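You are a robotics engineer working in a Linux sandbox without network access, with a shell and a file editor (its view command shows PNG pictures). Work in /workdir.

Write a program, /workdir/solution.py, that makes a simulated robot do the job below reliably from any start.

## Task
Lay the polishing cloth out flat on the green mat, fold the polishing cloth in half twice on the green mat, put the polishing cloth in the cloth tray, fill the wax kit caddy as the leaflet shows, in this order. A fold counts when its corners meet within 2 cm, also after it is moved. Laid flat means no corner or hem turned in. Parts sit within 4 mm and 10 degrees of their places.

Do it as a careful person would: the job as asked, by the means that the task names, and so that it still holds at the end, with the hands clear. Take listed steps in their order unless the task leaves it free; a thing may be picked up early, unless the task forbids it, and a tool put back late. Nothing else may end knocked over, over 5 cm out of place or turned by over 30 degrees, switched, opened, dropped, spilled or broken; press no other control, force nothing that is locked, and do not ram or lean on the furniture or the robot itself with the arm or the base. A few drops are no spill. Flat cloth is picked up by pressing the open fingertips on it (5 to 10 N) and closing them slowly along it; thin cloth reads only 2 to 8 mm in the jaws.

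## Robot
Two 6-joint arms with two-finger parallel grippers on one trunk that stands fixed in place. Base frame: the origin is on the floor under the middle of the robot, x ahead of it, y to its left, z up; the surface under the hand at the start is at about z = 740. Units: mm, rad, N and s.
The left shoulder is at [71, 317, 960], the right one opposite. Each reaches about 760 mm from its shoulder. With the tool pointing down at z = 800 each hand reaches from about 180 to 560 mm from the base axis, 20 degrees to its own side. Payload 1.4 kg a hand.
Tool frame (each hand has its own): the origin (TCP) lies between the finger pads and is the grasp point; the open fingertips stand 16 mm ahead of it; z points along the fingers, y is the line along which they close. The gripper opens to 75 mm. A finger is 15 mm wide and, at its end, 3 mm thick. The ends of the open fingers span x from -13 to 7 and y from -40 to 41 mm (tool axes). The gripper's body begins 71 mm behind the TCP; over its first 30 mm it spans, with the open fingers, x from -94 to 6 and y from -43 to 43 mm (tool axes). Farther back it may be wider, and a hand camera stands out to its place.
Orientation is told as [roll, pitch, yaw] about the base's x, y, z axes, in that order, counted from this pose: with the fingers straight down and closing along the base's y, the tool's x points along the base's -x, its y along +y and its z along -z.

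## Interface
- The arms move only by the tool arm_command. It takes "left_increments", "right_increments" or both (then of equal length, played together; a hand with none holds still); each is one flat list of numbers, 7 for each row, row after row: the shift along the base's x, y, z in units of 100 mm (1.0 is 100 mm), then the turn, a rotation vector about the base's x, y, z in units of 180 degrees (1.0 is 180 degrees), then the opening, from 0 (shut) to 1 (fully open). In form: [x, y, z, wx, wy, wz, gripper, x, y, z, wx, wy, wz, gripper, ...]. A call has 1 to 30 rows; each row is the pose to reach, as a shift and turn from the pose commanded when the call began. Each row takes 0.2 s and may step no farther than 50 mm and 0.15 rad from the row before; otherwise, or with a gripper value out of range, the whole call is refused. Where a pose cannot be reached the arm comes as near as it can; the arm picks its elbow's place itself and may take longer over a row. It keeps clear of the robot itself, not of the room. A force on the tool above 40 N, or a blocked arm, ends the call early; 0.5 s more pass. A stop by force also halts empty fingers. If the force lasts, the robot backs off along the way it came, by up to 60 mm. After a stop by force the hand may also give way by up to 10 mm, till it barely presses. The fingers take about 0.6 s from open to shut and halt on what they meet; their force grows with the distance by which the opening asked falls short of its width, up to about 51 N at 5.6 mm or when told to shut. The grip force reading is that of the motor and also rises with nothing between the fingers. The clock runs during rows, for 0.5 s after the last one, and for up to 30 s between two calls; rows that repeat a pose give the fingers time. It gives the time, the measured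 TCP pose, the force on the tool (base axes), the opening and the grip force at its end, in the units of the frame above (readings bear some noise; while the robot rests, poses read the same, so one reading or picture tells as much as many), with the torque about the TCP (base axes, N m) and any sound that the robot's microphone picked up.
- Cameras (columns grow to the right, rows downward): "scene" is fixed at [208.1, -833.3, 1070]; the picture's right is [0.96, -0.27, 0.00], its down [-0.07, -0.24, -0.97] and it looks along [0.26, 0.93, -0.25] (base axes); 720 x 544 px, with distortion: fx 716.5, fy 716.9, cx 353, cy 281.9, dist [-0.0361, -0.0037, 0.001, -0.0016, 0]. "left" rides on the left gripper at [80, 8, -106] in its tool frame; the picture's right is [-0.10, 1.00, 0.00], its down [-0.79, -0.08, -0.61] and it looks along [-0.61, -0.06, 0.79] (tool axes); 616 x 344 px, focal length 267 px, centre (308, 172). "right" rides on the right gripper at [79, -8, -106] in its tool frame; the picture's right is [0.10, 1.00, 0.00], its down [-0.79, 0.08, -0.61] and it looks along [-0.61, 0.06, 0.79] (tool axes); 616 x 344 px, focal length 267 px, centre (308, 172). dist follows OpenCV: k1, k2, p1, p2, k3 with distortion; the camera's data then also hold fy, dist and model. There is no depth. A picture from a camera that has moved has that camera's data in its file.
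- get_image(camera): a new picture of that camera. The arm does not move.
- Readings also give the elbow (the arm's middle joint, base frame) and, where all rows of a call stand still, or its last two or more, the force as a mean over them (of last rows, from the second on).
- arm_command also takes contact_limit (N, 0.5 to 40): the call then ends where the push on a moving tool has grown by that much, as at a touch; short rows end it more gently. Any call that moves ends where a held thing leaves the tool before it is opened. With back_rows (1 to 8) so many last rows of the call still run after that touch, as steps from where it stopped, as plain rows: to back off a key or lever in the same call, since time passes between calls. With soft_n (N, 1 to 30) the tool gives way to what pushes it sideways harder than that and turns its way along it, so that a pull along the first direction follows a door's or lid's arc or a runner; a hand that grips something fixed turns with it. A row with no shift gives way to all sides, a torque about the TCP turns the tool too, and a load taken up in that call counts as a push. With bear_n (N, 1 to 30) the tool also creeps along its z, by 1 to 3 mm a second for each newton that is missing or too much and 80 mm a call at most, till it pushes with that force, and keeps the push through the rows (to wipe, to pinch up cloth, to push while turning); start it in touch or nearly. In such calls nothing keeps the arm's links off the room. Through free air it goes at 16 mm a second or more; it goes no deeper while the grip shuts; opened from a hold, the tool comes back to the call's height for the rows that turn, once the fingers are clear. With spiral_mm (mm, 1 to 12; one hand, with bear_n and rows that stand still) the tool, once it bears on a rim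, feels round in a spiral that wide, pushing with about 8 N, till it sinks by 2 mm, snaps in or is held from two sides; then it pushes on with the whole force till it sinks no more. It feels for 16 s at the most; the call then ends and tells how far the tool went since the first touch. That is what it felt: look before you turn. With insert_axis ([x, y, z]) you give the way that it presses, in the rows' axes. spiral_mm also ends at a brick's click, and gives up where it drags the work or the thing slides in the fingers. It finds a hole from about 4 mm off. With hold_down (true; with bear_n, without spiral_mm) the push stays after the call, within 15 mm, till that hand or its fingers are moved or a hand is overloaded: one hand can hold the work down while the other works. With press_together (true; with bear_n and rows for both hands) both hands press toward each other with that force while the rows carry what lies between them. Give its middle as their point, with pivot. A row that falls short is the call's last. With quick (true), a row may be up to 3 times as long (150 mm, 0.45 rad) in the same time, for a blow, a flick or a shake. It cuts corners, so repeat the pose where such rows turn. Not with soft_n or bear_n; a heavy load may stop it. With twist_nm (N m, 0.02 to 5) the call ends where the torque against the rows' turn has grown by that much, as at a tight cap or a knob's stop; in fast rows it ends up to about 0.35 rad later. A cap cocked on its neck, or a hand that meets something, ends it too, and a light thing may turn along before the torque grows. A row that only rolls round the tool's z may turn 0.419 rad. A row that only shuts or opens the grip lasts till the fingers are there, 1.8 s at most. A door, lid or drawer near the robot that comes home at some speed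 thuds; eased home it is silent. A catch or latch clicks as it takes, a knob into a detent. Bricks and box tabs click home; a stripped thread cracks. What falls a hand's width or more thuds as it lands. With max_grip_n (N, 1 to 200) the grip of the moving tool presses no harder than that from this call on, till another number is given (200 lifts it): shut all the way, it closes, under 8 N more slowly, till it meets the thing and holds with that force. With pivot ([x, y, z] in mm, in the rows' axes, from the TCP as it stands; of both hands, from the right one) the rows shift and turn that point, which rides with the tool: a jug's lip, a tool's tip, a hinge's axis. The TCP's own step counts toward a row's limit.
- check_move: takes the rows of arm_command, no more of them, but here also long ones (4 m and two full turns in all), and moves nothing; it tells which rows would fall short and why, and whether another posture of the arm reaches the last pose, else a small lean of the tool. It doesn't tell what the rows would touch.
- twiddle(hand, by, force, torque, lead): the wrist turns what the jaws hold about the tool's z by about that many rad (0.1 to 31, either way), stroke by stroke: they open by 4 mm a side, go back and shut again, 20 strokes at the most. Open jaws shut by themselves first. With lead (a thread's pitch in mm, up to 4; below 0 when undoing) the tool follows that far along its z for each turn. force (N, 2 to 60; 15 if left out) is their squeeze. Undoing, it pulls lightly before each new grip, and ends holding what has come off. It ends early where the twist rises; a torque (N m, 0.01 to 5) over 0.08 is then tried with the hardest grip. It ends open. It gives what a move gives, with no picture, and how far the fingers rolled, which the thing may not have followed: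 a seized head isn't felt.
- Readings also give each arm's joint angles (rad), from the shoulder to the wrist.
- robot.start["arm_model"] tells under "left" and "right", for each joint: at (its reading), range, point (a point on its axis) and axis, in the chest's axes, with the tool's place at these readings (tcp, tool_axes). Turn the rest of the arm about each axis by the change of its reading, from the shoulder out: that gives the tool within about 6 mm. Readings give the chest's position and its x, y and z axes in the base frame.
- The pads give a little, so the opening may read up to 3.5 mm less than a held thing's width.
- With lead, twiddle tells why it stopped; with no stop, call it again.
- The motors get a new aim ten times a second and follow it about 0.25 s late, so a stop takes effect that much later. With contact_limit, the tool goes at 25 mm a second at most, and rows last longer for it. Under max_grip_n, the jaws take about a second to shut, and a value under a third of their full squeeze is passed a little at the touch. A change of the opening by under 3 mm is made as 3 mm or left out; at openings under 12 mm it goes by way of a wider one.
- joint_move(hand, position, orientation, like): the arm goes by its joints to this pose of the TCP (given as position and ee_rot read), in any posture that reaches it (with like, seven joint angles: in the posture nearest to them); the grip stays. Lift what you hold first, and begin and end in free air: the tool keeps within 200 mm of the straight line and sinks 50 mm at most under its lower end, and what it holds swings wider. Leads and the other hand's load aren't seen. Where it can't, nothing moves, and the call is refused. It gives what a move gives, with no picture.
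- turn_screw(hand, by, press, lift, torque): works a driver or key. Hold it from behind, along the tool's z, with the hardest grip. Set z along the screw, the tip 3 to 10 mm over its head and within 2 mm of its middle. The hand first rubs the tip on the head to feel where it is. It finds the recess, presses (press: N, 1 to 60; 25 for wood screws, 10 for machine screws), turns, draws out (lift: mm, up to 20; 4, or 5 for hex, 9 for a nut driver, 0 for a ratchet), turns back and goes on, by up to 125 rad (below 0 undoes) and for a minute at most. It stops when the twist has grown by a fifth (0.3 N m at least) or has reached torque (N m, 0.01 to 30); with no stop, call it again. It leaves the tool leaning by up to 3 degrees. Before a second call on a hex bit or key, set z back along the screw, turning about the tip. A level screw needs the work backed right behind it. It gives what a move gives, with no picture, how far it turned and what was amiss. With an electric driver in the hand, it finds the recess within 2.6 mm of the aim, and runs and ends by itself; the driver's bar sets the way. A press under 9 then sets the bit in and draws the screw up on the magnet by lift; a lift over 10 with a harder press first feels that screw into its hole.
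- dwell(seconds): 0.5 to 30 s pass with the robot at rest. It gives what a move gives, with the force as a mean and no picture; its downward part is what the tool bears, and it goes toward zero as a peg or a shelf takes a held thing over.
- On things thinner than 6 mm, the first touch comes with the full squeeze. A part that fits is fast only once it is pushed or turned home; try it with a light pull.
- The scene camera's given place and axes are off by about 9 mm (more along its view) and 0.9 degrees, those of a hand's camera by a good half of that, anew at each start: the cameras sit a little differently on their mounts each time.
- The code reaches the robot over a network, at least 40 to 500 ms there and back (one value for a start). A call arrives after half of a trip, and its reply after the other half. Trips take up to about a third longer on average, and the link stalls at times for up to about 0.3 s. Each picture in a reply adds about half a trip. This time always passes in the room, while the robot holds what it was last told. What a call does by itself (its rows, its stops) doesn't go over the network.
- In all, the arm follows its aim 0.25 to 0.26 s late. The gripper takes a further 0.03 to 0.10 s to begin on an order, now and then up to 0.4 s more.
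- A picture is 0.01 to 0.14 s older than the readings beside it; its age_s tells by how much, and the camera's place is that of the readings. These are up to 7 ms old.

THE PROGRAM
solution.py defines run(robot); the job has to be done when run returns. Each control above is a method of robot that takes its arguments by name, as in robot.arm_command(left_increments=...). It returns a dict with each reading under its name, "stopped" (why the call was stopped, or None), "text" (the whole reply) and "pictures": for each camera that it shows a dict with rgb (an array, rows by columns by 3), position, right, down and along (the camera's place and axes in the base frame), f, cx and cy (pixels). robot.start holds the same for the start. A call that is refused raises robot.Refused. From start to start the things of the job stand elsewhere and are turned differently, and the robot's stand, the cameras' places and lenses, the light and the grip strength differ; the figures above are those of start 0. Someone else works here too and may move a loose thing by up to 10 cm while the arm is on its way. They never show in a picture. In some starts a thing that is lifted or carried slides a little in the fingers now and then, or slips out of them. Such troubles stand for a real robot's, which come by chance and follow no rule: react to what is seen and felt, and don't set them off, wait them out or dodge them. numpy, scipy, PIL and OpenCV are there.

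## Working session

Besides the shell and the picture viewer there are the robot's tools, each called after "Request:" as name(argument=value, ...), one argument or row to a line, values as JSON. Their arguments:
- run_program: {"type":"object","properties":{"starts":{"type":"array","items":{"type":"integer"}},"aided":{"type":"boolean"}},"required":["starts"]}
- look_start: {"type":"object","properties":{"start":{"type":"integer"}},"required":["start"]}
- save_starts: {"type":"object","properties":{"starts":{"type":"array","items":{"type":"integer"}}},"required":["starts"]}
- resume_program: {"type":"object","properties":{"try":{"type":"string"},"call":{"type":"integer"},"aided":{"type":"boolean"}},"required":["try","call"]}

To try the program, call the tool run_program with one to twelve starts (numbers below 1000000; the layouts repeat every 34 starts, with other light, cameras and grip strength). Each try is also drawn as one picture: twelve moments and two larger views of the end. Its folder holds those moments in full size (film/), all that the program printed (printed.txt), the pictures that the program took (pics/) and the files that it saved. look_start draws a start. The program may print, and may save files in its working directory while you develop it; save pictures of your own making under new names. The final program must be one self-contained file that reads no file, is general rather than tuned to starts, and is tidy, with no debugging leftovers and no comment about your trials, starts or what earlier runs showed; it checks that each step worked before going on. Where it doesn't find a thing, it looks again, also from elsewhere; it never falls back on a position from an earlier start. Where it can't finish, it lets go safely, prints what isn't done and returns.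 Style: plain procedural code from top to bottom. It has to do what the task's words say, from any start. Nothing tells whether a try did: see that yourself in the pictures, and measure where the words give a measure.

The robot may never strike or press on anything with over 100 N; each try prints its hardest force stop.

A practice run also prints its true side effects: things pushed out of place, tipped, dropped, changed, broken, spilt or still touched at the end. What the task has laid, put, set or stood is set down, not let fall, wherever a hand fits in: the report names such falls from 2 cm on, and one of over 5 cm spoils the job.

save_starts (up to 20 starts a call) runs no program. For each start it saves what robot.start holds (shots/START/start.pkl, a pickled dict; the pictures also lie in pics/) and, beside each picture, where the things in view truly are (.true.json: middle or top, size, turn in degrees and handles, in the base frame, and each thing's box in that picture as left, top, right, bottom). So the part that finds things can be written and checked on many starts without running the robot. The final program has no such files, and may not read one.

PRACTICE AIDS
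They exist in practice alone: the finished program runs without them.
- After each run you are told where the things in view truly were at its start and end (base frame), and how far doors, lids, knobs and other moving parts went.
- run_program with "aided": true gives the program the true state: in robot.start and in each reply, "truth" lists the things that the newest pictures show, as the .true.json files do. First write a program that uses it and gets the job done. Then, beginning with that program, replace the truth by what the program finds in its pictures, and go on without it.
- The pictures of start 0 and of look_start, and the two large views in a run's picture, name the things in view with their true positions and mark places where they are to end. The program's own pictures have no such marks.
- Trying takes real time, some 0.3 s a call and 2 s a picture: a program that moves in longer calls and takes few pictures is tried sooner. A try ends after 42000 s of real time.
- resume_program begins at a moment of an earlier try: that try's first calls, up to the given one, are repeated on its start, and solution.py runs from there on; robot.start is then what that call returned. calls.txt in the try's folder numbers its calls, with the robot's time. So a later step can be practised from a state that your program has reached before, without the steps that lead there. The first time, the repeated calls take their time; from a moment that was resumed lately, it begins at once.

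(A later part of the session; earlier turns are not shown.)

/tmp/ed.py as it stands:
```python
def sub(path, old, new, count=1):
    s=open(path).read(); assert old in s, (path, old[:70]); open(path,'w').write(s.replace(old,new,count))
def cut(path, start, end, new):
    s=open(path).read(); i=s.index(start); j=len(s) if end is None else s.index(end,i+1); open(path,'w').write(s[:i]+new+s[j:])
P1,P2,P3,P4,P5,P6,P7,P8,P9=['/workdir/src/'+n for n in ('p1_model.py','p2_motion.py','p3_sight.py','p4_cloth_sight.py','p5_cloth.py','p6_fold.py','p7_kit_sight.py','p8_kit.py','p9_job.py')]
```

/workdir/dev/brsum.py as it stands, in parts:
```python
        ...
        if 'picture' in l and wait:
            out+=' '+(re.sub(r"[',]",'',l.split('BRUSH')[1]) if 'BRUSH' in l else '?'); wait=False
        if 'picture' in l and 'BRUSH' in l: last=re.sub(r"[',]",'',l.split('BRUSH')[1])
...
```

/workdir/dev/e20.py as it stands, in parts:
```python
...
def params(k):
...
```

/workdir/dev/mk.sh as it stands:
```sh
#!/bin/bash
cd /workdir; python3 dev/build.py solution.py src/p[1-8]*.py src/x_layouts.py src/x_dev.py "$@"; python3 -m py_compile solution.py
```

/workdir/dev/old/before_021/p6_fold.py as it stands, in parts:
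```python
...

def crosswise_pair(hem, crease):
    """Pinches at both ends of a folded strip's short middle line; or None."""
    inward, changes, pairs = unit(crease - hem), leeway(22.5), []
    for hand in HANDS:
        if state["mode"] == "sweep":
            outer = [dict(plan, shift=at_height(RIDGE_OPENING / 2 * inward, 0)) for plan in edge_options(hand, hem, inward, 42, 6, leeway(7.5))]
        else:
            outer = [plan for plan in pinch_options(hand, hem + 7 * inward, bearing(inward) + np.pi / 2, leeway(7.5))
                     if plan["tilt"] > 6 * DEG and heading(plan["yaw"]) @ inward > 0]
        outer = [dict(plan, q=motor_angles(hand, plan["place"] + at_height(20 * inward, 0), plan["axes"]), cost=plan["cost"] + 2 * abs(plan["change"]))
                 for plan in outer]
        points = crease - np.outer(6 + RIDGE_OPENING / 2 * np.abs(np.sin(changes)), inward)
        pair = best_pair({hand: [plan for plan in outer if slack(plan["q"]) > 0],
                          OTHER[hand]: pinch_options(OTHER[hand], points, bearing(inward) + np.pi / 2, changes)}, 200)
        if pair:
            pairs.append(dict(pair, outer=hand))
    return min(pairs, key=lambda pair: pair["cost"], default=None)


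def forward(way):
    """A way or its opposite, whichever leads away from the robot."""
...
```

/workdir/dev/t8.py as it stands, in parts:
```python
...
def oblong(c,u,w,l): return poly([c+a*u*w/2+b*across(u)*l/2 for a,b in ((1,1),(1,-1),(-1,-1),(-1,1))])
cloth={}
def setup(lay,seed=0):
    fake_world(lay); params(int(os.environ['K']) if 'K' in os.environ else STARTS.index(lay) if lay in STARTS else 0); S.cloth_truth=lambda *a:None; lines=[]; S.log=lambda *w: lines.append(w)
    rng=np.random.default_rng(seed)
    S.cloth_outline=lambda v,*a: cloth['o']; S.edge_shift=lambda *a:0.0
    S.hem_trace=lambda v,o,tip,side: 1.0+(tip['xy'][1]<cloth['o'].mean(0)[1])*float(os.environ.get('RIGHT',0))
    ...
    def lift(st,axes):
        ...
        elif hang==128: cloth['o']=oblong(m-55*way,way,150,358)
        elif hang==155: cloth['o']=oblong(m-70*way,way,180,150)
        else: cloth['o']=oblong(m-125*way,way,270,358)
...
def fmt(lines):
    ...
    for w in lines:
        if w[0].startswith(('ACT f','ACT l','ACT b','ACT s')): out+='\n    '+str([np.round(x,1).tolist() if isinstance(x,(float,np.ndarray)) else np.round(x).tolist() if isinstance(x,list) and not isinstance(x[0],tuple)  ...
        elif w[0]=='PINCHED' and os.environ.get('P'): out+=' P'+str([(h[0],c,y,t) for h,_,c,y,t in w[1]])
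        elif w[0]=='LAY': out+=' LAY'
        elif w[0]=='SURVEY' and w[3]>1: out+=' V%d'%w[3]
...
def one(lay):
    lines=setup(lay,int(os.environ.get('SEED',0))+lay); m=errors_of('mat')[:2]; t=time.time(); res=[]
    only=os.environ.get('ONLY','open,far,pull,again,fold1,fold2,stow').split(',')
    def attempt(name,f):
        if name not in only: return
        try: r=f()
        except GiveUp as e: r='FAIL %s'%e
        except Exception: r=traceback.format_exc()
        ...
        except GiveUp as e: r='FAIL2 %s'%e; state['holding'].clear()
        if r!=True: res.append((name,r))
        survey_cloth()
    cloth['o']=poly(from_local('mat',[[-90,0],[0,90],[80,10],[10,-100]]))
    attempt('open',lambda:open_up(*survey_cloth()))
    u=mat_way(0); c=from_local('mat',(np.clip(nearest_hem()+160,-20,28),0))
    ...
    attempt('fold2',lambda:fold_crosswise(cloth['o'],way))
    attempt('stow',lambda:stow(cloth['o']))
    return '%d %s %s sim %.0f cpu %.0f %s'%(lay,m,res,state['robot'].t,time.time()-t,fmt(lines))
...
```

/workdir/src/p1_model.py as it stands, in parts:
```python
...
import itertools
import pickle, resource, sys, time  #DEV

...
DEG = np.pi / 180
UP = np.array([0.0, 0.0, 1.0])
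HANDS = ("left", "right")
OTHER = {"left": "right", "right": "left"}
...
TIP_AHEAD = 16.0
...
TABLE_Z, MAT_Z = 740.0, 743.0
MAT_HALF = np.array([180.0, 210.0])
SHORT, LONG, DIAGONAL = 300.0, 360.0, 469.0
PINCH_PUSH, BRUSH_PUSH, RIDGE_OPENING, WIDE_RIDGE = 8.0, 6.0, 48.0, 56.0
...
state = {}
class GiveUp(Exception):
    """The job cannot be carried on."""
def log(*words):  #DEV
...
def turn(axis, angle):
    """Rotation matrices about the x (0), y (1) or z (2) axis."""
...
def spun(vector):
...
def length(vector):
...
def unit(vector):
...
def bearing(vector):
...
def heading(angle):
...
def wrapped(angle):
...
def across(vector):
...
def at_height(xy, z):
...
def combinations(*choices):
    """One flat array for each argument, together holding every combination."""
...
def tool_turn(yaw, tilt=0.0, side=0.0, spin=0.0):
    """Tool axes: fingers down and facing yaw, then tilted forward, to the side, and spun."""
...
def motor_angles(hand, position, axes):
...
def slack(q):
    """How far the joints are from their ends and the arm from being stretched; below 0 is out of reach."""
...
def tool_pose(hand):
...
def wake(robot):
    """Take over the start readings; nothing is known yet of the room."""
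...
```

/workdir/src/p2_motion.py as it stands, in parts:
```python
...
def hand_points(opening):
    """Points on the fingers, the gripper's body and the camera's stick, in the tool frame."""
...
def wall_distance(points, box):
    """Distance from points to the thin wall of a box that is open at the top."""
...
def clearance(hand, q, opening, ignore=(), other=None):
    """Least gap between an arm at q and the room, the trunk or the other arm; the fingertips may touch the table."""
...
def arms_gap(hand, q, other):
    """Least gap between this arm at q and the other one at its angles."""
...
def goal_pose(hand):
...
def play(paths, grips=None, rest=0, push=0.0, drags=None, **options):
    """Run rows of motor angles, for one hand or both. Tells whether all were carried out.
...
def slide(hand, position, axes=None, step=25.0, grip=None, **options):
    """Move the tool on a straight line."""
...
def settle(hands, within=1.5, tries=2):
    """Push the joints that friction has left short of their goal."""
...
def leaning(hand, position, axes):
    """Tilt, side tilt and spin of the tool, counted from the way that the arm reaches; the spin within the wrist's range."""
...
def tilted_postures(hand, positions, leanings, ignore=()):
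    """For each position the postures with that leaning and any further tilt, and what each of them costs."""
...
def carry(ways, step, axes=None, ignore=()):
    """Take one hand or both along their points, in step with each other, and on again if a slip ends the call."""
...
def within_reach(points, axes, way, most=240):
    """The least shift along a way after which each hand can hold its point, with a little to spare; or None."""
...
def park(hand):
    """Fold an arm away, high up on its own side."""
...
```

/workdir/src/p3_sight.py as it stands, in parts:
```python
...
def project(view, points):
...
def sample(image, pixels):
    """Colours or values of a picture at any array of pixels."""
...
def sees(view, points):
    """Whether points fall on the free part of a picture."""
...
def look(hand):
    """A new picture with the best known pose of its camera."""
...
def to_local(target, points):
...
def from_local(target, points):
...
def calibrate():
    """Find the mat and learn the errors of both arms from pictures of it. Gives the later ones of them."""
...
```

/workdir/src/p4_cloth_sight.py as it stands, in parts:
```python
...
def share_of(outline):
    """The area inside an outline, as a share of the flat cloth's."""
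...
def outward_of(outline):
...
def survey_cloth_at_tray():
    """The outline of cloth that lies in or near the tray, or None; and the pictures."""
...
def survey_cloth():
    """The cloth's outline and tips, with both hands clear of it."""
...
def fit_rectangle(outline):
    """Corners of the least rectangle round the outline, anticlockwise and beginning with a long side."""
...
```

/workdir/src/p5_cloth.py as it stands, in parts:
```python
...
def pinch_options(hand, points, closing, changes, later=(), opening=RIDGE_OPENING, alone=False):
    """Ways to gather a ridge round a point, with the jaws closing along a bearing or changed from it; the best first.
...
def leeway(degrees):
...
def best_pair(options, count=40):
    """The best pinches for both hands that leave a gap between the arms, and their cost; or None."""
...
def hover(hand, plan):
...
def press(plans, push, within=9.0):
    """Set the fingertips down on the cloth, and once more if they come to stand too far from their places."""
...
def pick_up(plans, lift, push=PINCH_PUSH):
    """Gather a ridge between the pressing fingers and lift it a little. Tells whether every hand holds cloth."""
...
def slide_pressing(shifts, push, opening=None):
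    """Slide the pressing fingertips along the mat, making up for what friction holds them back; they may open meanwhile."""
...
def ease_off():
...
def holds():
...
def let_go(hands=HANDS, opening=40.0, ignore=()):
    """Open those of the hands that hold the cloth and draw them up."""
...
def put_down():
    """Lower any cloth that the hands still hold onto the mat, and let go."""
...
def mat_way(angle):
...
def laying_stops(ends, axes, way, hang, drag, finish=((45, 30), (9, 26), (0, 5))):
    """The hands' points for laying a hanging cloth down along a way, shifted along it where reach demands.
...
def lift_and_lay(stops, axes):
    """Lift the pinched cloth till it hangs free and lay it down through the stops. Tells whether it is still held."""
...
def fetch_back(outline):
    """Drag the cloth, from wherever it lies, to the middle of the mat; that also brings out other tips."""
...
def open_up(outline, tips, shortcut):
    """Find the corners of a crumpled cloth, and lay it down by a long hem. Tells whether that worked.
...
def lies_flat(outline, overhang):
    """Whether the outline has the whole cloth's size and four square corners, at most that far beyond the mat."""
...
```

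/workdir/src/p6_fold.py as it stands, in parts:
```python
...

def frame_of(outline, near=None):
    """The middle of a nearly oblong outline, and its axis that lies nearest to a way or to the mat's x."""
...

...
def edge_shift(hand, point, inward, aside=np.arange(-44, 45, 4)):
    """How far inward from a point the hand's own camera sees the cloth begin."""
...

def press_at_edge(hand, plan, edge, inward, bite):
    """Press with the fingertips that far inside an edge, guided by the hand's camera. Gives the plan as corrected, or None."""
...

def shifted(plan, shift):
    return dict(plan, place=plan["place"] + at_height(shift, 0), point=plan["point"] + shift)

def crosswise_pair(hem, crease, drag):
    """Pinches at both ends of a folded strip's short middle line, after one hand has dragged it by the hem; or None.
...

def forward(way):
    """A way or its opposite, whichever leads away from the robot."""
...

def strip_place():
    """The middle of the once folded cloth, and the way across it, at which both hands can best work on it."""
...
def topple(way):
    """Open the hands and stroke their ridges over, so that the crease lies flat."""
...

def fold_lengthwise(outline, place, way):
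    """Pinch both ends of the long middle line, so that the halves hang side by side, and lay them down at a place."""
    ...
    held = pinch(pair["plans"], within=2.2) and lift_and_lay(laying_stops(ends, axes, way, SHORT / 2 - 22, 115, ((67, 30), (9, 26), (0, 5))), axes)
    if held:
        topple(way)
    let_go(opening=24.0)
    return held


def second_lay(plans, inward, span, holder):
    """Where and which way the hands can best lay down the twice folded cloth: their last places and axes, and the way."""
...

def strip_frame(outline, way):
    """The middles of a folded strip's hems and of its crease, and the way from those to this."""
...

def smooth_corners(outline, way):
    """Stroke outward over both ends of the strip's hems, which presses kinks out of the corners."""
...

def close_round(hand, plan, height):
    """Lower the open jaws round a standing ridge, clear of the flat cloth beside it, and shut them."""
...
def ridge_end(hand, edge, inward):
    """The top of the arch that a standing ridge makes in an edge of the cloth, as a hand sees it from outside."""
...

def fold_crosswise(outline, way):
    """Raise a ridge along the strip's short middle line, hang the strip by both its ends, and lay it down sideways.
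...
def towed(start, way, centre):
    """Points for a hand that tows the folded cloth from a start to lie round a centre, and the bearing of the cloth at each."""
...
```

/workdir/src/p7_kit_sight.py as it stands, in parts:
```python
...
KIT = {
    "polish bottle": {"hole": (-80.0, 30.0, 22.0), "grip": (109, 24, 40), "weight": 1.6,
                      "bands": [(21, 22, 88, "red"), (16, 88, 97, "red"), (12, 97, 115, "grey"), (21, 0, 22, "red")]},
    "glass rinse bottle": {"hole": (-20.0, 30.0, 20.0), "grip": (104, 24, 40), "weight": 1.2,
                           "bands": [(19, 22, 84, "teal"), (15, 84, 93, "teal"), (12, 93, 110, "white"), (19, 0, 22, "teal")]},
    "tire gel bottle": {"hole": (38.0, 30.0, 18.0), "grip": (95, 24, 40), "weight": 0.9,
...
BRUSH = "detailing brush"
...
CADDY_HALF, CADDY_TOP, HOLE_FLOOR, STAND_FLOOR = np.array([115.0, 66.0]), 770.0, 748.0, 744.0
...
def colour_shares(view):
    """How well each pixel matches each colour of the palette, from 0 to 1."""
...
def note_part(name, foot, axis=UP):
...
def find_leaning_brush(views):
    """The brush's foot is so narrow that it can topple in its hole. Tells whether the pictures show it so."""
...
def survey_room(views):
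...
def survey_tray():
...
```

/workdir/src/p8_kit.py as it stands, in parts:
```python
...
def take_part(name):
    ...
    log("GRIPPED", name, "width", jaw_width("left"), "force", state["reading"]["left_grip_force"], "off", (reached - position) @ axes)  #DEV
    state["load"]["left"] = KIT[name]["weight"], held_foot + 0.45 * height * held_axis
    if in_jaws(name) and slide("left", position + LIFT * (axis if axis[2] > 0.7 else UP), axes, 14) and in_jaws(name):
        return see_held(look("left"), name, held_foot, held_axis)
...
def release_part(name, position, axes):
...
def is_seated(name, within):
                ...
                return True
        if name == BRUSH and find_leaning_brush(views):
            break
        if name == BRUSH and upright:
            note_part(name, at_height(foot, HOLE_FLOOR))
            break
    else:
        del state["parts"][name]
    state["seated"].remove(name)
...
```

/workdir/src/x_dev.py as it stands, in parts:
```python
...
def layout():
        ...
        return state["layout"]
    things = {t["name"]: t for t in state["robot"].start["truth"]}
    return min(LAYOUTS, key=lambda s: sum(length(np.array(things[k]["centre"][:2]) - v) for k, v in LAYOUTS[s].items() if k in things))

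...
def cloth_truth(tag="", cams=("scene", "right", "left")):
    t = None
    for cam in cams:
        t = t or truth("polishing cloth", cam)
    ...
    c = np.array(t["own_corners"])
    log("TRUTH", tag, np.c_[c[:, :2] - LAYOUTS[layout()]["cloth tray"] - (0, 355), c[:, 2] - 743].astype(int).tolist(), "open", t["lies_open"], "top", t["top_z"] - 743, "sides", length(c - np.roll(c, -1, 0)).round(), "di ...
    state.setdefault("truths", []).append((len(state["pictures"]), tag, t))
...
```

```bash
cd /workdir && cat > /tmp/e2.py <<'EOF'
exec(open('/tmp/ed.py').read())
sub(P8,'''        if name == BRUSH and find_leaning_brush(views):
            break
        if name == BRUSH and upright:
            note_part(name, at_height(foot, HOLE_FLOOR))
            break
''','''        if name == BRUSH and upright:
            note_part(name, at_height(foot, HOLE_FLOOR))
        if name == BRUSH and (upright or find_leaning_brush(views)):
            break
''')
sub(P6,'''def frame_of(outline, near=None):''','''PUSH_BACK, BITE, REGRIP, DRAG = 16.0, 5.5, 28.0, 16.0  # Lengths across the once folded cloth, from its hems on.
STRIP, PACKET = (368, 156, 0.465), (190, 165, 0.225)  # Greatest length and width, and least share of the area.


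def is_folded(outline, most_length, most_width, least_share):
    """Whether an outline is as small and as full as that of a cloth whose corners meet."""
    corners = fit_rectangle(outline)
    long, wide = length(corners[1:3] - corners[:2])
    log("FOLDED", "%.1f x %.1f" % (long, wide), "share %.3f" % share_of(outline))  #DEV
    if state.get("lenient") and long < most_length + 14 and wide < most_width + 16 and share_of(outline) > least_share - 0.03:  #DEV
        return True  #DEV
    return long < most_length and wide < most_width and share_of(outline) > least_share


def frame_of(outline, near=None):''')
cut(P6,'def press_at_edge','def shifted','''def bite_of(hand, plan, edge, inward):
    """How far inside an edge of the cloth the hand's camera sees the pressing fingertips."""
    place, axes = tool_pose(hand)
    tips = place + axes @ plan["axes"].T @ (at_height(plan["point"], MAT_Z + 2.5) - plan["place"])
    bite = (tips[:2] - edge) @ inward - edge_shift(hand, edge, inward)
    log("BITE", hand, bite, "aside", (tips[:2] - edge) @ across(inward))  #DEV
    return bite


def press_at_edge(hand, plan, edge, inward, bite):
    """Press with the fingertips that far inside an edge, guided by the hand's camera. Gives the plan as corrected, or None."""
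    plan = shifted(plan, edge + bite * inward - plan["point"])
    miss = 0.0
    if not state["push"][hand].any():
        if not hover(hand, plan):
            return None
        miss = -edge_shift(hand, edge, inward)
    for share in (1.0, 0.8, 0.7):
        plan = shifted(plan, -share * miss * inward)
        if not press({hand: plan}, PINCH_PUSH, 99):
            return None
        miss = bite_of(hand, plan, edge, inward) - bite
        if abs(miss) < 1 + bite / 4:
            break
    return dict(plan, bite=bite + miss)


''')
cut(P6,'def crosswise_pair','def forward','''def crosswise_pair(hem, crease):
    """Pinches at both ends of a folded strip's short middle line, with both cameras toward the crease; or None.

    The hand at the hem pinches upright, and then leans outward and drags the strip to make room for the other.
    """
    inward, pairs = unit(crease - hem), []

    def options(hand, point, changes, opening):
        return [plan for plan in pinch_options(hand, point, bearing(inward) + np.pi / 2, changes, (), opening, True) if plan["axes"][:2, 0] @ inward > 0]

    for outer in HANDS:
        first = min(options(outer, hem + BITE * inward, leeway(0), WIDE_RIDGE), key=lambda plan: abs(plan["tilt"] - 3 * DEG), default=None)
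        pair = first and best_pair({outer: options(outer, hem + (REGRIP - DRAG) * inward, leeway(0), 20.0),
                                    OTHER[outer]: options(OTHER[outer], crease - (DRAG + 12) * inward, leeway(7.5), 70.0)}, 200)
        if pair:
            pairs.append(dict(pair, outer=outer, first=first, cost=pair["cost"] + 2 * abs(first["tilt"] - 3 * DEG)))
    return min(pairs, key=lambda pair: pair["cost"], default=None)


''')
cut(P6,'def strip_place','def fold_lengthwise','''def strip_places():
    """Places on the mat for the once folded cloth, with the way from its hems to its crease and a cost; the cheapest first."""
    places = []
    for degrees in (140, -140, 128, -128, 154, -154, 116, -116, 167, -167, 180):
        way = heading(degrees * DEG)
        room = np.maximum(MAT_HALF + 3 - np.abs(way) * SHORT / 4 - np.abs(across(way)) * LONG / 2, 0)
        for x in np.r_[np.linspace(-room[0], room[0], 1 + int(room[0] // 16)), room[0] + 15, -room[0] - 15]:
            for y in np.linspace(-room[1], room[1], 1 + int(room[1] // 16)):
                start = np.abs((x, y) - 160 * way) + 165 * np.abs(across(way))
                places.append((max(abs(x) - room[0], 0) / 25 + np.maximum(start - MAT_HALF - 5, 0).sum() / 300, from_local("mat", (x, y)), mat_way(degrees * DEG)))
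    return sorted(places, key=lambda place: place[0])


def strip_place():
    """The middle of the once folded cloth, and the way across it, at which both hands can best work on it."""
    best = (np.inf, None, None)
    for cost, middle, way in strip_places():
        pair = cost + 1.2 < best[0] and crosswise_pair(middle - SHORT / 4 * way, middle + SHORT / 4 * way)
        if not pair or cost + pair["cost"] + 0.2 > best[0]:
            continue
        laying = {hand: pinch_options(hand, middle + (SHORT / 4 - 15) * way + side * (LONG / 2 - 16) * across(forward(way)), bearing(way), leeway(15))
                  for hand, side in zip(HANDS, (1, -1))}
        if not all(laying.values()):
            continue
        shifts = [within_reach({hand: at_height(plans[0]["point"] - behind * way, MAT_Z + height) for hand, plans in laying.items()},
                               {hand: plans[0]["axes"] for hand, plans in laying.items()}, way, most)
                  for behind, height, most in ((235, 170, 60), (120, 90, 20), (65, 46, 20))]
        if None not in shifts:
            cost += pair["cost"] + 0.4 * sum(plans[0]["cost"] for plans in laying.values()) + np.abs(shifts).sum() / 60
            best = min(best, (cost, middle, way), key=lambda option: option[0])
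    if best[1] is None:
        raise GiveUp("there is no place to fold the cloth")
    log("ACT strip", best[0])  #DEV
    return best[1:]


''')
sub(P6,'''    if held:
        topple(way)
    let_go(opening=24.0)
    return held
''','''    if held:
        let_go(opening=24.0)
    return held
''')
cut(P6,'def second_lay','def strip_frame','''def towed(start, way):
    """Points for a hand that tows the folded cloth from a start into the tray, and how far the cloth has turned at each."""
    centre, share = state["fixtures"]["tray"][0][:2], np.linspace(0, 1, 41)[1:, None]
    end = centre + 75 * unit(centre - start)
    for _ in range(4):
        points = (1 - share) ** 2 * start + 2 * share * (1 - share) * (start + 45 * way) + share ** 2 * end
        tail, ways = start - 120 * way, []
        for point in points:
            ways.append(unit(point - tail))
            tail = point - 120 * ways[-1]
        end = centre + 82 * ways[-1]
    return points, wrapped(bearing(np.array(ways)) - bearing(way))


def towing_plan(ridge, way):
    """How the right hand can take the folded cloth's standing crease, lean forward with it and tow it to the tray; or None."""
    plans = pinch_options("right", ridge, bearing(way), leeway(0), (), 44.0, True)
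    if not plans:
        return None
    index, lean = combinations(np.arange(len(plans)), np.array([50, 45, 40, 35, 30, 20]) * DEG)
    axes = spun(lean[:, None] * np.cross(UP, at_height(way, 0))) @ np.array([plan["axes"] for plan in plans])[index]
    ends = at_height(ridge + 28 * way, MAT_Z + 11) - TIP_AHEAD * axes[..., 2]
    q = np.array([motor_angles("right", ends - back * axes[..., 2], axes) for back in (0, 55)])
    points, turning = towed(ridge + 38 * way, way)
    there = motor_angles("right", at_height(points[-1], MAT_Z + 30), turn(2, turning[-1]) @ axes)
    cost = np.array([plan["cost"] for plan in plans])[index] + 3 * (50 * DEG - lean) + 3 * np.clip(-slack(there), 0, 0.5)
    cost[(slack(q).min(0) < 0.01) | (clearance("right", q, 30.0, ("arm",)).min(0) < 1)] = np.inf
    best = np.argmin(cost)
    return {"cost": cost[best], "upright": plans[index[best]], "leaning": dict(plans[index[best]], place=ends[best], axes=axes[best]),
            "lean": lean[best], "there": slack(there[best]), "turning": turning[-1],  #DEV
            } if np.isfinite(cost[best]) else None


def second_lay(plans, inward, span, holder):
    """Where and which way the hands can best lay down the twice folded cloth: their last places and axes, and the way."""
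    places, best = [], (np.inf,)
    for degrees, x, y in itertools.product(np.arange(-195, 16, 15), (0, -35, 35, -70, 70), (0, -35, 35, -70, 70, 105)):
        way = mat_way(degrees * DEG)
        end, line = from_local("mat", (x, y)) + 85 * way, across(way) * np.sign(across(way) @ inward)
        turning = wrapped(bearing(line) - bearing(inward))
        corners = end + np.array([[20, 75], [20, -75], [-160, 75], [-160, -75], [-230, 60], [-230, -60]]) @ [way, line]
        if np.all(np.abs(to_local("mat", corners)) < MAT_HALF - np.array([3, 3, 3, 3, -10, -10])[:, None]):
            places.append((0.3 * abs(turning) + 0.5 * ((degrees + 90) * DEG) ** 2 + length((x, y)) / 300, end, way, line, turning))
    for cost, end, way, line, turning in sorted(places, key=lambda place: place[0]):
        if cost + 0.3 > best[0]:
            break
        ends = {holder: end + span / 2 * line, OTHER[holder]: end - span / 2 * line}
        axes, q = {hand: tool_turn(plan["yaw"] + turning, plan["tilt"]) for hand, plan in plans.items()}, {}
        for hand in HANDS:
            points = at_height(ends[hand] - np.outer([-5, 120, 245], way), MAT_Z + TIP_AHEAD + np.array([5, 89, 175]))
            options, costs = tilted_postures(hand, points, leaning(hand, points, axes[hand]))
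            q[hand], cost = options[np.arange(3), np.argmin(costs, 1)], cost + costs.min(1) @ (1, 0.3, 0.3)
        cost += np.nan_to_num(np.maximum(22 - arms_gap("left", q["left"], q["right"]), 0)) @ (1, 0.5, 0.5) / 50
        towing = cost + 0.3 < best[0] and towing_plan(end, way)
        if towing and cost + towing["cost"] < best[0]:
            best = (cost + towing["cost"], ends, axes, way)
    if len(best) == 1:
        raise GiveUp("there is no place to lay down the folded cloth")
    log("ACT lay2", best[0], to_local("mat", sum(best[1].values()) / 2), bearing(best[3]) / DEG)  #DEV
    return best[1:]


''')
cut(P6,'def smooth_corners','def close_round','')
cut(P6,'def fold_crosswise',None,'''def raise_hems(hand, plan, hem, inward):
    """Gather a ridge in both hems of the strip. Gives the point of the hems' edge at which it stands, or None.

    A pinch takes one layer only, so the upper hem is pushed back first; it then rides on the lower one's ridge.
    """
    plan = press_at_edge(hand, plan, hem, inward, 15.0)
    if not plan:
        return None
    hem, bared = plan["point"] - 15 * inward, 0.0
    for most in (PUSH_BACK, 8, 6):
        slide_pressing({hand: min(PUSH_BACK - bared, most) * inward}, BRUSH_PUSH)
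        bared = bite_of(hand, plan, hem, inward) - plan["bite"]
        if bared > PUSH_BACK - 4.5:
            break
    ease_off()
    plan = press_at_edge(hand, plan, hem, inward, BITE)
    return plan["point"] - BITE * inward if plan and pick_up({hand: plan}, 4.0) else None


def fold_crosswise(outline, way):
    """Raise a ridge along the strip's short middle line, hang the strip by both its ends, and lay it down sideways.

    Gives the middle of the new crease, which still stands up, and the way in which the cloth was laid; or None.
    """
    hem, crease, inward = strip_frame(outline, way)
    pair = crosswise_pair(hem, crease)
    if pair is None:
        return None
    plans, outer, holder = pair["plans"], pair["outer"], OTHER[pair["outer"]]
    log("ACT fold2", outer, pair["cost"], [(hand[0], int(plan["change"] / DEG), int(plan["yaw"] / DEG), int(plan["tilt"] / DEG)) for hand, plan in [*pair["plans"].items(), ("first", pair["first"])]])  #DEV
    park(holder)
    hem = raise_hems(outer, pair["first"], hem, inward)
    if hem is None:
        return None
    cloth_truth("hem")  #DEV
    plan = shifted(dict(plans[outer], opening=34.0), hem + REGRIP * inward - plans[outer]["point"])
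    play({}, {outer: np.array([10.0, 20, plan["opening"]])})
    slide(outer, goal_pose(outer)[0] + 24 * UP, step=12)
    slide(outer, plan["place"] + 28 * UP - 12 * at_height(plan["axes"][:2, 2], 0), plan["axes"], 14)
    if not close_round(outer, plan, 7.0):
        return None
    cloth_truth("again")  #DEV
    carry({outer: [plan["place"] + at_height(-DRAG * inward, 24)]}, 5)
    cloth_truth("dragged")  #DEV
    look(outer)["tag"] = "dragged"  #DEV
    crease = hem + (SHORT / 2 - DRAG) * inward
    plan = shifted(dict(plans[holder], opening=50.0), crease - 12 * inward - plans[holder]["point"])
    if not hover(holder, plan):
        return None
    apex = ridge_end(holder, crease, -inward)
    if not close_round(holder, shifted(plan, apex[:2] - crease), max(apex[2] - MAT_Z - 14, 6)):
        return None
    cloth_truth("rim")  #DEV
    span = length((goal_pose("left")[0] - goal_pose("right")[0])[:2]) + 2
    log("ACT span", span)  #DEV
    ends, axes, way = second_lay(plans, inward, span, holder)
    if not lift_and_lay(laying_stops(ends, axes, way, LONG / 2 - 22, 90, ((75, 32), (48, 12), (0, 9))), axes):
        return None
    ridge = sum(goal_pose(hand)[0] + TIP_AHEAD * goal_pose(hand)[1][:, 2] for hand in HANDS)[:2] / 2
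    let_go(opening=20.0)
    return ridge, way


def draw_even(plans):
    """Take the folded cloth by its standing crease, lean that forward and draw it a little, so that all layers reach equally far."""
    place, axes = plans["leaning"]["place"], plans["leaning"]["axes"]
    log("ACT even", plans["upright"]["tilt"] / DEG, plans["lean"] / DEG, plans["there"], plans["turning"] / DEG)  #DEV
    park("left")
    if not (hover("right", plans["upright"]) and close_round("right", plans["upright"], 10.0)):
        return False
    cloth_truth("taken")  #DEV
    slide("right", place, axes, 4)
    look("right")["tag"] = "drawn"  #DEV
    cloth_truth("drawn")  #DEV
    play({}, {"right": np.array([8.0, 16, 22])})
    slide("right", place - 55 * axes[:, 2] + 4 * UP, axes, 12, rest=5)
    look("right")["tag"] = "clear"  #DEV
    cloth_truth("clear")  #DEV
    return True


def stow(ridge, way):
    """Even out the folded cloth, take it by its last crease and tow it over the rim into the tray, so that its layers stay together."""
    plans = towing_plan(ridge, way)
    if not (plans and draw_even(plans)):
        return False
    plan = plans["leaning"]
    slide("right", plan["place"] + 3 * UP, plan["axes"], 10, grip=30.0)
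    settle(["right"])
    look("right")["tag"] = "around"  #DEV
    if not pick_up({"right": plan}, 4.0, 0.0):
        return False
    cloth_truth("taken")  #DEV
    points, turning = towed(plan["place"][:2], way)
    axes, run = turn(2, turning) @ plan["axes"], np.r_[0, np.cumsum(length(np.diff(points, axis=0)))]
    fingers = at_height(points[-1], MAT_Z) + hand_points(22.0) @ axes[-1].T
    low = next((z for z in range(22, 38, 3) if wall_distance(fingers + z * UP, state["fixtures"]["tray"]).min() > 1), 38)
    points = at_height(points, MAT_Z + np.minimum(np.minimum(36 + 1.3 * run, 96), low + 1.1 * (run[-1] - run)))
    log("ACT stow", low, bearing(turn(2, turning[-1])[:2, :2] @ way) / DEG)  #DEV
    carry({"right": points[:22]}, 14, {"right": axes[21]}, ("tray",))
    cloth_truth("lifted")  #DEV
    held = carry({"right": points[22:]}, 14, {"right": axes[-1]}, ("tray",)) and holds()
    cloth_truth("held")  #DEV
    look("right")["tag"] = "held"  #DEV
    if held:
        let_go(opening=22.0, ignore=("tray",))
    return held


def lies_in_tray():
    """Whether the cloth is still folded and has the tray all round it."""
    outline, views = survey_cloth_at_tray()
    if outline is None:
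        return False
    ring = at_height(outline + 6 * outward_of(outline), MAT_Z + 2)
    blue = np.concatenate([sample(colour_shares(view)["blue"], project(view, ring[sees(view, ring)])) for view in views])
    log("RING", "%.2f" % blue.mean(), to_local("mat", outline.mean(0)), outline.mean(0) - state["fixtures"]["tray"][0][:2])  #DEV
    return is_folded(outline, *PACKET) and (blue.mean() > 0.8 or length(outline.mean(0) - state["fixtures"]["tray"][0][:2]) < 30 and blue.mean() > 0.5)
''')
open(P9,'w').write('''# ---------------------------------------------------------------- the job

PATIENCE = 3000.0  # After so many seconds the cloth is not begun on again.


def attempt(step, *arguments):
    """Run a step on the cloth and leave the cloth lying, whatever comes of it. Gives the step's result, or None."""
    try:
        result = step(*arguments)
    except (GiveUp, ValueError, IndexError):
        log("TROUBLE", traceback.format_exc())  #DEV
        result = None
    put_down()
    log("DONE", step.__name__, bool(result))  #DEV
    return result


def smoothed():
    """Pull a nearly flat cloth taut, and again while that helps. Gives its outline and tips."""
    (outline, tips), least = survey_cloth(), 0.75
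    for _ in range(3):
        share = share_of(outline)
        if share < least or lies_flat(outline, 5) or not attempt(pull_taut, outline):
            break
        (outline, tips), least = survey_cloth(), min(share + 0.03, 0.94)
    return outline, tips


def lay_flat():
    """Open up the cloth till it lies flat on the mat. Gives its outline."""
    for number in range(12):
        outline, tips = smoothed()
        if lies_flat(outline, 15):
            log("FLAT")  #DEV
            return outline
        if state["reading"]["time_s"] > PATIENCE:
            break
        if time.time() - state["t0"] > state.get("cap", 1e9):  #DEV
            break  #DEV
        attempt(open_up, outline, tips, number % 2 == 1)
    raise GiveUp("the cloth could not be laid flat")


def put_cloth_away():
    """Lay the cloth flat, fold it twice and put it in the tray. Where a step comes out badly, begin again."""
    for _ in range(8):
        outline = lay_flat()
        place, way = strip_place()
        if not attempt(fold_lengthwise, outline, place, way):
            continue
        outline = survey_cloth()[0]
        crease = is_folded(outline, *STRIP) and attempt(fold_crosswise, outline, way)
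        if not (crease and is_folded(survey_cloth()[0], *PACKET)):
            continue
        survey_tray()
        if attempt(stow, *crease) and lies_in_tray():
            log("STOWED")  #DEV
            return
    raise GiveUp("the cloth could not be folded and put in the tray")


def let_go_of_all():
    """Set down what the hands hold, where they are, and draw them clear."""
    put_down()
    if state["load"]:
        place = goal_pose("left")[0]
        slide("left", at_height(place, TABLE_Z + 40), step=5, contact_limit=10)
        release_part(state["carried"], place, goal_pose("left")[1])


def run(robot):
    wake(robot)
    left_to_do = ["lay the cloth flat, fold it twice and put it in the tray", "fill the caddy"]
    try:
        survey_room(calibrate())
        put_cloth_away()
        left_to_do.pop(0)
        fill_caddy()
    except GiveUp as trouble:
        print("Stopped, as %s. Not done: %s." % (trouble, "; ".join(left_to_do)))
        let_go_of_all()
    for hand in HANDS:
        park(hand)
''')
sub(P1,'import pickle, resource, sys, time  #DEV','import pickle, resource, sys, time, traceback  #DEV')
sub(P8,'''    state["load"]["left"] = KIT[name]["weight"], held_foot + 0.45 * height * held_axis
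''','''    state["load"]["left"], state["carried"] = (KIT[name]["weight"], held_foot + 0.45 * height * held_axis), name
''')
EOF
python3 /tmp/e2.py && sed -i 's/src\/p\[1-8\]\*.py/src\/p*.py/' dev/mk.sh && cat > dev/e24.py <<'EOF'
def run(robot):
    wake(robot)
    state.update(cap=3900, lenient=True)
    try:
        survey_room(calibrate())
        log("layout", layout())
        try:
            put_cloth_away()
        except GiveUp as e:
            log("GIVEUP", e)
            put_down()
        dump()
        if time.time() - state["t0"] < 5400:
            fill_caddy()
            log("FILLED")
        for hand in HANDS:
            park(hand)
    except Exception:
        log("CRASH", traceback.format_exc())
    finally:
        dump()
EOF
cat > /tmp/e3.py <<'EOF'
exec(open('/tmp/ed.py').read())
X='/workdir/src/x_dev.py'
sub(X,'''    things = {t["name"]: t for t in state["robot"].start["truth"]}
''','''    things = {t["name"]: t for t in state["robot"].start.get("truth", [])}
''')
sub(X,'''    t = None
    for cam in cams:''','''    t = None
    for cam in cams * ("truth" in state["robot"].start):''')
sub(X,'''"diag", length(c[:2] - c[2:]).round())''','''"diag", length(c[:2] - c[2:]).round(), "spread %.1f" % length(c[:, None] - c).max())''')
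T='/workdir/dev/t8.py'
sub(T,"params(int(os.environ['K']) if 'K' in os.environ else STARTS.index(lay) if lay in STARTS else 0); ","")
sub(T,"hang==155","hang==158")
sub(T,"S.edge_shift=lambda *a:0.0","S.edge_shift=lambda *a:0.0; S.ridge_end=lambda h,e,i: at_height(e,MAT_Z+28)")
sub(T,"        try: r=f()\n","        try: r=cloth[name]=f()\n")
sub(T,"if r!=True:","if r is not True and not isinstance(r,tuple) and not (name=='fetch' and r is None):")
sub(T,"open_up(*survey_cloth()))","open_up(*survey_cloth(),False))\n    cloth['o']=oblong(from_local('mat',(0,0)),mat_way(0),298,356)\n    attempt('diag',lambda:open_up(*survey_cloth(),True))")
sub(T,"attempt('stow',lambda:stow(cloth['o']))","attempt('stow',lambda:stow(*cloth['fold2']))\n    attempt('fetch',lambda:fetch_back(oblong(from_local('mat',(0,-355)),u,150,178)))")
sub(T,"'open,far,pull,again,fold1,fold2,stow'","'open,diag,far,pull,fold1,fold2,stow,fetch'")
sub(T,"('ACT f','ACT l','ACT b','ACT s')","('ACT f','ACT l','ACT b','ACT st','ACT e','ACT o')")
sub(T,"        elif w[0]=='LAY'","        elif w[0]=='CUT': out+=' CUT%d/%d'%(w[1].sum(),len(w[1]))\n        elif w[0]=='LAY'")
sub(T,"out+='\\n    '+","out+=' '+")
EOF
python3 /tmp/e3.py; dev/mk.sh dev/e24.py && cd dev && time ONLY=fold1,fold2,stow python3 t8.py 6 15 2 4 18 5 13 12 26 9 10 0 3 22 1 8 27 2>&1 | cut -c1-520
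```

```text
6 [340.   0.] ['plan 29s'] sim 150 cpu 39  [ACT strip,2.1] [ACT fold,0.5,[24.8,-26.9],-140.0] V2 [ACT fold2,left,1.0,[(l,0,39,-32),(r,0,39,36),(f,0,39,4)]] [ACT lay2,0.5,[60.1,-60.1],-45.0] V2 [ACT even,12.0,50.0,0.7,-63.5] [ACT stow,31,-108.4] V2
15 [340. 100.] ['plan 21s'] sim 155 cpu 42  [ACT strip,2.1] [ACT fold,0.4,[36.7,-18.3],-154.0] V2 [ACT fold2,left,1.8,[(l,0,25,-24),(r,7,33,40),(f,0,25,4)]] [ACT lay2,1.1,[42.5,-73.6],-60.0] V2 [ACT even,0.0,50.0,0.7,-44.2] [ACT stow,31,-104.5] V2
2 [340. 150.] ['plan 16s'] sim 153 cpu 33  [ACT strip,2.2] [ACT fold,0.5,[36.7,-18.3],-154.0] V2 [ACT fold2,left,1.9,[(l,0,26,-24),(r,7,33,40),(f,0,26,4)]] [ACT lay2,1.2,[60.1,-130.1],-45.0] V2 [ACT even,12.0,50.0,0.4,-65.7] [ACT stow,22,-110.6] V2
4 [ 390. -100.] ['plan 7s'] sim 156 cpu 26  [ACT strip,1.4] [ACT fold,0.4,[-9.8,26.9],140.0] V2 [ACT fold2,right,1.0,[(l,0,319,36),(r,0,319,-32),(f,0,319,4)]] [ACT lay2,1.5,[-7.5,-73.6],-120.0] V2 [ACT even,24.0,50.0,-0.0,35.8] [ACT stow,22,-82.8] V2
18 [390.   0.] ['plan 8s'] sim 150 cpu 19  [ACT strip,1.4] [ACT fold,0.5,[-9.8,-26.9],-140.0] V2 [ACT fold2,left,1.0,[(l,0,40,-28),(r,0,40,40),(f,0,40,4)]] [ACT lay2,0.7,[42.5,-73.6],-60.0] V2 [ACT even,8.0,50.0,0.5,-44.9] [ACT stow,31,-104.8] V2
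5 [390. 100.] ['plan 6s'] sim 152 cpu 11  [ACT strip,1.4] [ACT fold,0.5,[-9.8,-26.9],-140.0] V2 [ACT fold2,left,1.0,[(l,0,40,-32),(r,0,40,36),(f,0,40,4)]] [ACT lay2,0.7,[60.1,-60.1],-45.0] V2 [ACT even,24.0,50.0,0.6,-63.6] [ACT stow,28,-108.1] V2
13 [390. 150.] ['plan 6s'] sim 147 cpu 16  [ACT strip,1.4] [ACT fold,0.5,[-9.8,-26.9],-140.0] V2 [ACT fold2,left,1.0,[(l,0,40,-32),(r,0,40,36),(f,0,40,4)]] [ACT lay2,0.7,[25.1,-95.1],-45.0] GAP14 V2 [ACT even,16.0,50.0,0.6,-56.8] [ACT stow,31,-101.4] V2
12 [ 440. -150.] ['plan 4s'] sim 161 cpu 36  [ACT strip,1.5] [ACT fold,0.4,[-9.8,26.9],140.0] V3 [ACT fold2,right,1.3,[(l,0,319,40),(r,0,319,-24),(f,0,319,4)]] [ACT lay2,2.4,[-25.1,-25.1],-135.0] V2 [ACT even,-24.0,40.0,-0.1,56.0] [ACT stow,34,-78.3] V2
26 [440. -50.] ['plan 5s'] sim 161 cpu 29  [ACT strip,1.4] [ACT fold,0.8,[0.0,43.1],128.0] V2 [ACT fold2,right,1.1,[(l,0,308,40),(r,0,308,-28),(f,0,308,4)]] [ACT lay2,1.5,[25.1,-95.1],-45.0] V2 [ACT even,28.0,50.0,0.5,-56.8] [ACT stow,34,-100.7] V2
9 [440.   0.] ['plan 9s'] sim 150 cpu 28  [ACT strip,1.4] [ACT fold,0.5,[0.0,-33.3],-116.0] V2 [ACT fold2,left,1.1,[(l,0,64,-32),(r,0,64,36),(f,0,64,4)]] [ACT lay2,1.2,[7.5,-73.6],-60.0] V2 [ACT even,8.0,50.0,0.3,-37.1] [ACT stow,22,-96.9] V2
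10 [440.  50.] ['plan 5s'] sim 157 cpu 13  [ACT strip,1.3] [ACT fold,0.6,[0.0,0.0],-128.0] V2 [ACT fold2,left,1.0,[(l,0,51,-28),(r,0,51,40),(f,0,51,4)]] [ACT lay2,1.0,[25.1,-60.1],-45.0] V2 [ACT even,24.0,50.0,0.6,-56.9] [ACT stow,34,-101.2] V2
0 [440. 100.] ['plan 5s'] sim 151 cpu 11  [ACT strip,1.4] [ACT fold,0.6,[0.0,-43.1],-128.0] V2 [ACT fold2,left,1.0,[(l,0,52,-32),(r,0,52,36),(f,0,52,4)]] [ACT lay2,1.0,[25.1,-60.1],-45.0] V2 [ACT even,28.0,50.0,0.6,-56.8] [ACT stow,34,-100.8] V2
3 [440. 150.] ['plan 4s'] sim 144 cpu 10  [ACT strip,1.3] [ACT fold,0.6,[0.0,-43.1],-128.0] V2 [ACT fold2,left,1.0,[(l,0,51,-32),(r,0,51,36),(f,0,51,4)]] [ACT lay2,1.1,[25.1,-60.1],-45.0] GAP14 V2 [ACT even,28.0,50.0,0.7,-56.7] [ACT stow,34,-100.8] V2
22 [440. 250.] ['plan 4s'] sim 167 cpu 21  [ACT strip,1.8] [ACT fold,0.6,[-36.7,-18.3],-154.0] V2 [ACT fold2,left,1.7,[(l,0,25,-20),(r,0,25,40),(f,0,25,4)]] [ACT lay2,2.2,[25.1,-95.1],-45.0] GAP14 V2 [ACT even,32.0,50.0,0.5,-57.0] [ACT stow,25,-100.7] V2
1 [ 490. -200.] NO PLACE
8 [ 490. -100.] ['plan 6s'] sim 166 cpu 25  [ACT strip,2.3] [ACT fold,0.9,[-15.0,66.7],116.0] V2 [ACT fold2,right,1.3,[(l,7,303,36),(r,0,296,-32),(f,0,296,4)]] [ACT lay2,1.7,[25.1,-25.1],-45.0] V2 [ACT even,40.0,50.0,0.5,-56.7] [ACT stow,25,-100.3] V2
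27 [490.   0.] ['plan 7s'] sim 151 cpu 15  [ACT strip,2.0] [ACT fold,0.6,[-15.0,0.0],-116.0] V2 [ACT fold2,left,1.1,[(l,0,63,-32),(r,0,63,36),(f,0,63,4)]] [ACT lay2,1.4,[25.1,-25.1],-45.0] V2 [ACT even,36.0,50.0,0.5,-56.7] [ACT stow,25,-100.6] V2
real	3m10.598s
user	6m12.712s
sys	0m2.655s
```

```bash
cd /workdir/dev && cat > t30.py <<'EOF'
from t8 import *
lines=setup(1)
for deg in (180,167,154,140,128,116,-167,-154):
    way=mat_way(deg*DEG); room=MAT_HALF+3-np.abs(way)*SHORT/4-np.abs(across(way))*LONG/2
    for ox,oy in ((0,0),(20,0),(0,25),(20,25),(40,40)):
        middle=from_local('mat',(-max(room[0],0)-ox,room[1]+oy))
        pair=crosswise_pair(middle-SHORT/4*way,middle+SHORT/4*way)
        laying={hand: pinch_options(hand, middle + (SHORT / 4 - 15) * way + side * (LONG / 2 - 16) * across(forward(way)), bearing(way), leeway(15)) for hand, side in zip(HANDS, (1, -1))}
        sh=all(laying.values()) and [within_reach({hand: at_height(plans[0]["point"] - behind * way, MAT_Z + height) for hand, plans in laying.items()},{hand: plans[0]["axes"] for hand, plans in laying.items()}, way, 160) for behind, height in ((235, 170), (120, 90), (65, 46))]
        print(deg,ox,oy,pair and (round(pair['cost'],1),pair['outer'],[int(p['tilt']/DEG) for p in pair['plans'].values()],int(pair['first']['tilt']/DEG)),sh)
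EOF
python3 t30.py
```

```text
180 0 0 None [np.float64(0.0), np.float64(0.0), np.float64(0.0)]
180 20 0 None [np.float64(0.0), np.float64(0.0), np.float64(0.0)]
180 0 25 None [np.float64(0.0), np.float64(0.0), np.float64(0.0)]
180 20 25 None [np.float64(0.0), np.float64(0.0), np.float64(0.0)]
180 40 40 None [np.float64(0.0), np.float64(0.0), np.float64(0.0)]
167 0 0 None [np.float64(0.0), np.float64(0.0), np.float64(0.0)]
167 20 0 None [np.float64(0.0), np.float64(0.0), np.float64(0.0)]
167 0 25 None [np.float64(0.0), np.float64(0.0), np.float64(0.0)]
167 20 25 None [np.float64(0.0), np.float64(0.0), np.float64(0.0)]
167 40 40 (np.float64(2.1), 'right', [40, -20], 4) [np.float64(0.0), np.float64(0.0), np.float64(0.0)]
154 0 0 None [np.float64(0.0), np.float64(0.0), np.float64(0.0)]
154 20 0 None [np.float64(0.0), np.float64(0.0), np.float64(0.0)]
154 0 25 None [np.float64(0.0), np.float64(0.0), np.float64(0.0)]
154 20 25 None [np.float64(0.0), np.float64(0.0), np.float64(0.0)]
154 40 40 (np.float64(1.7), 'right', [40, -20], 4) [np.float64(0.0), np.float64(0.0), np.float64(0.0)]
140 0 0 None [np.float64(100.0), np.float64(10.0), np.float64(0.0)]
140 20 0 None [np.float64(50.0), np.float64(0.0), np.float64(0.0)]
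140 0 25 None [np.float64(50.0), np.float64(0.0), np.float64(0.0)]
140 20 25 None [np.float64(30.0), np.float64(0.0), np.float64(0.0)]
140 40 40 (np.float64(1.7), 'right', [40, -20], 4) [np.float64(0.0), np.float64(0.0), np.float64(0.0)]
128 0 0 None False
128 20 0 (np.float64(1.7), 'right', [40, -20], 4) [np.float64(80.0), np.float64(10.0), np.float64(0.0)]
128 0 25 None [np.float64(80.0), np.float64(10.0), np.float64(0.0)]
128 20 25 (np.float64(1.7), 'right', [40, -20], 4) [np.float64(80.0), np.float64(0.0), np.float64(0.0)]
128 40 40 (np.float64(1.0), 'right', [40, -28], 4) [np.float64(30.0), np.float64(0.0), np.float64(0.0)]
116 0 0 (np.float64(1.9), 'right', [40, -28], 4) False
116 20 0 (np.float64(1.5), 'right', [36, -32], 4) [np.float64(80.0), np.float64(20.0), np.float64(10.0)]
116 0 25 (np.float64(2.2), 'right', [28, -28], 4) [np.float64(80.0), np.float64(20.0), np.float64(10.0)]
116 20 25 (np.float64(1.7), 'right', [24, -36], 4) [np.float64(70.0), np.float64(0.0), np.float64(0.0)]
116 40 40 (np.float64(1.6), 'right', [36, -32], 4) [np.float64(40.0), np.float64(0.0), np.float64(0.0)]
-167 0 0 None [np.float64(0.0), np.float64(0.0), np.float64(0.0)]
-167 20 0 None [np.float64(0.0), np.float64(0.0), np.float64(0.0)]
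-167 0 25 None [np.float64(0.0), np.float64(0.0), np.float64(0.0)]
-167 20 25 None [np.float64(0.0), np.float64(0.0), np.float64(0.0)]
-167 40 40 None [np.float64(0.0), np.float64(0.0), np.float64(0.0)]
-154 0 0 None [np.float64(0.0), np.float64(0.0), np.float64(0.0)]
-154 20 0 None [np.float64(0.0), np.float64(0.0), np.float64(0.0)]
-154 0 25 None [np.float64(0.0), np.float64(0.0), np.float64(0.0)]
-154 20 25 None [np.float64(0.0), np.float64(0.0), np.float64(0.0)]
-154 40 40 None [np.float64(0.0), np.float64(0.0), np.float64(0.0)]
```

```bash
cd /workdir && cat > /tmp/e4.py <<'EOF'
exec(open('/tmp/ed.py').read())
cut(P6,'        for x in np.r_[np.linspace(-room[0]','    return sorted(places','''        xs, ys = (np.r_[np.linspace(-half, half, 1 + int(half // 16)), np.outer((-1, 1), half + np.array(beyond)).ravel()]
                  for half, beyond in zip(room, ((15, 38), (40,))))
        for place in np.transpose(combinations(xs, ys)):
            overhang, start = np.abs(place) - room, np.abs(place - 160 * way) + 165 * np.abs(across(way)) - MAT_HALF - 5
            places.append((np.maximum(overhang, 0).sum() / 25 + np.maximum(start, 0).sum() / 300, from_local("mat", place), mat_way(degrees * DEG)))
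''')
sub(P9,'''    for _ in range(8):
        outline = lay_flat()
        place, way = strip_place()
        if not attempt(fold_lengthwise, outline, place, way):
''','''    place, way = strip_place()
    for _ in range(8):
        if not attempt(fold_lengthwise, lay_flat(), place, way):
''')
EOF
python3 /tmp/e4.py;  dev/mk.sh dev/e24.py && cd dev && time ONLY=fold1,fold2,stow python3 t8.py 1 14 2>&1 | cut -c1-520; time ONLY=open,diag,far,pull,fetch python3 t8.py 6 15 2 4 18 12 0 22 1 8 2>&1 | sed 's/\[ACT brush[^A-Z]*/BRUSH /g' | cut -c1-420
```

```text
1 [ 490. -200.] ['plan 7s'] sim 147 cpu 30  [ACT strip,3.3] [ACT fold,0.6,[-74.7,18.3],154.0] V2 [ACT fold2,right,1.7,[(l,0,334,40),(r,0,334,-20),(f,0,334,4)]] [ACT lay2,3.2,[-95.1,-60.1],-135.0] V2 [ACT even,0.0,50.0,-1.0,69.8] [ACT stow,31,-64.9] V2
14 [ 490. -100.] ['plan 6s'] sim 167 cpu 25  [ACT strip,2.3] [ACT fold,0.9,[-15.0,66.7],116.0] V2 [ACT fold2,right,1.2,[(l,0,296,36),(r,0,296,-32),(f,0,296,4)]] [ACT lay2,1.8,[25.1,-60.1],-45.0] V2 [ACT even,40.0,50.0,0.5,-57.2] [ACT stow,25,-100.7] V2
6 [340.   0.] [] sim 391 cpu 13  V2 [ACT open,False] LAY V2 LAY V2 LAY V2 LAY V2 V2 [ACT open,True] LAY V2 LAY V2 LAY V2 BRUSH V3 BRUSH V3 [ACT fetch,right] V2
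15 [340. 100.] [] sim 397 cpu 13  V2 [ACT open,False] LAY V2 LAY V2 LAY LAY CUT2/7 V3 V3 [ACT open,True] LAY V2 LAY LAY CUT2/7 V3 BRUSH V3 BRUSH V3 [ACT fetch,right] V2
2 [340. 150.] [] sim 392 cpu 12  V2 [ACT open,False] LAY V2 LAY sh[20,10,0,0,-10,0,0] BEYOND V2 LAY V2 LAY V2 V3 [ACT open,True] LAY sh[20,10,0,0,-10,0,0] BEYOND V2 LAY V2 LAY V2 BRUSH V2 BRUSH V2 [ACT fetch,right] V2
4 [ 390. -100.] [] sim 394 cpu 13  V2 [ACT open,False] LAY V2 LAY V2 V2 LAY V2 LAY V2 V3 [ACT open,True] LAY sh[0,0,0,0,-30,0,0] BEYOND V2 V2 LAY V2 LAY V2 BRUSH V2 BRUSH V2 [ACT fetch,right] V2
18 [390.   0.] [] sim 396 cpu 14  V2 [ACT open,False] LAY V2 LAY sh[0,0,0,0,0,-10,-20] V2 LAY V2 LAY V3 V2 [ACT open,True] LAY sh[0,0,0,0,0,-10,-20] V2 LAY V2 LAY V3 BRUSH V3 BRUSH V2 [ACT fetch,right] V2
12 [ 440. -150.] [] sim 383 cpu 12  V2 [ACT open,False] LAY V2 LAY V2 V2 LAY V2 LAY V2 V3 [ACT open,True] LAY V3 V2 LAY V2 LAY V2 BRUSH V2 BRUSH V2 [ACT fetch,right] V3
0 [440. 100.] [] sim 409 cpu 12  V2 [ACT open,False] LAY V2 LAY V2 V2 LAY LAY V3 V2 [ACT open,True] LAY V2 V2 LAY LAY V3 BRUSH V3 BRUSH V3 [ACT fetch,right] V2
22 [440. 250.] [('far', np.True_)] sim 362 cpu 11  V2 [ACT open,False] LAY V2 LAY sh[10,0,0,0,0,0,0] LAY LAY V2 V2 [ACT open,True] LAY sh[10,0,0,0,0,0,0] LAY LAY V2 V2 BRUSH V2 [ACT fetch,right] BEYOND V2
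1 [ 490. -200.] [('far', np.True_)] sim 355 cpu 11  [ACT open,False] LAY V2 LAY V2 LAY V2 LAY V2 V2 [ACT open,True] LAY V2 LAY V2 LAY V2 V2 BRUSH V2 [ACT fetch,right] V2
8 [ 490. -100.] [] sim 376 cpu 12  V2 [ACT open,False] LAY V2 LAY V2 V2 LAY V2 LAY V2 V2 [ACT open,True] LAY V2 V2 LAY V2 LAY V2 BRUSH V3 BRUSH V2 [ACT fetch,right] V2
real	0m30.387s
user	0m53.988s
sys	0m1.520s

real	1m2.873s
user	2m1.581s
sys	0m0.982s
```

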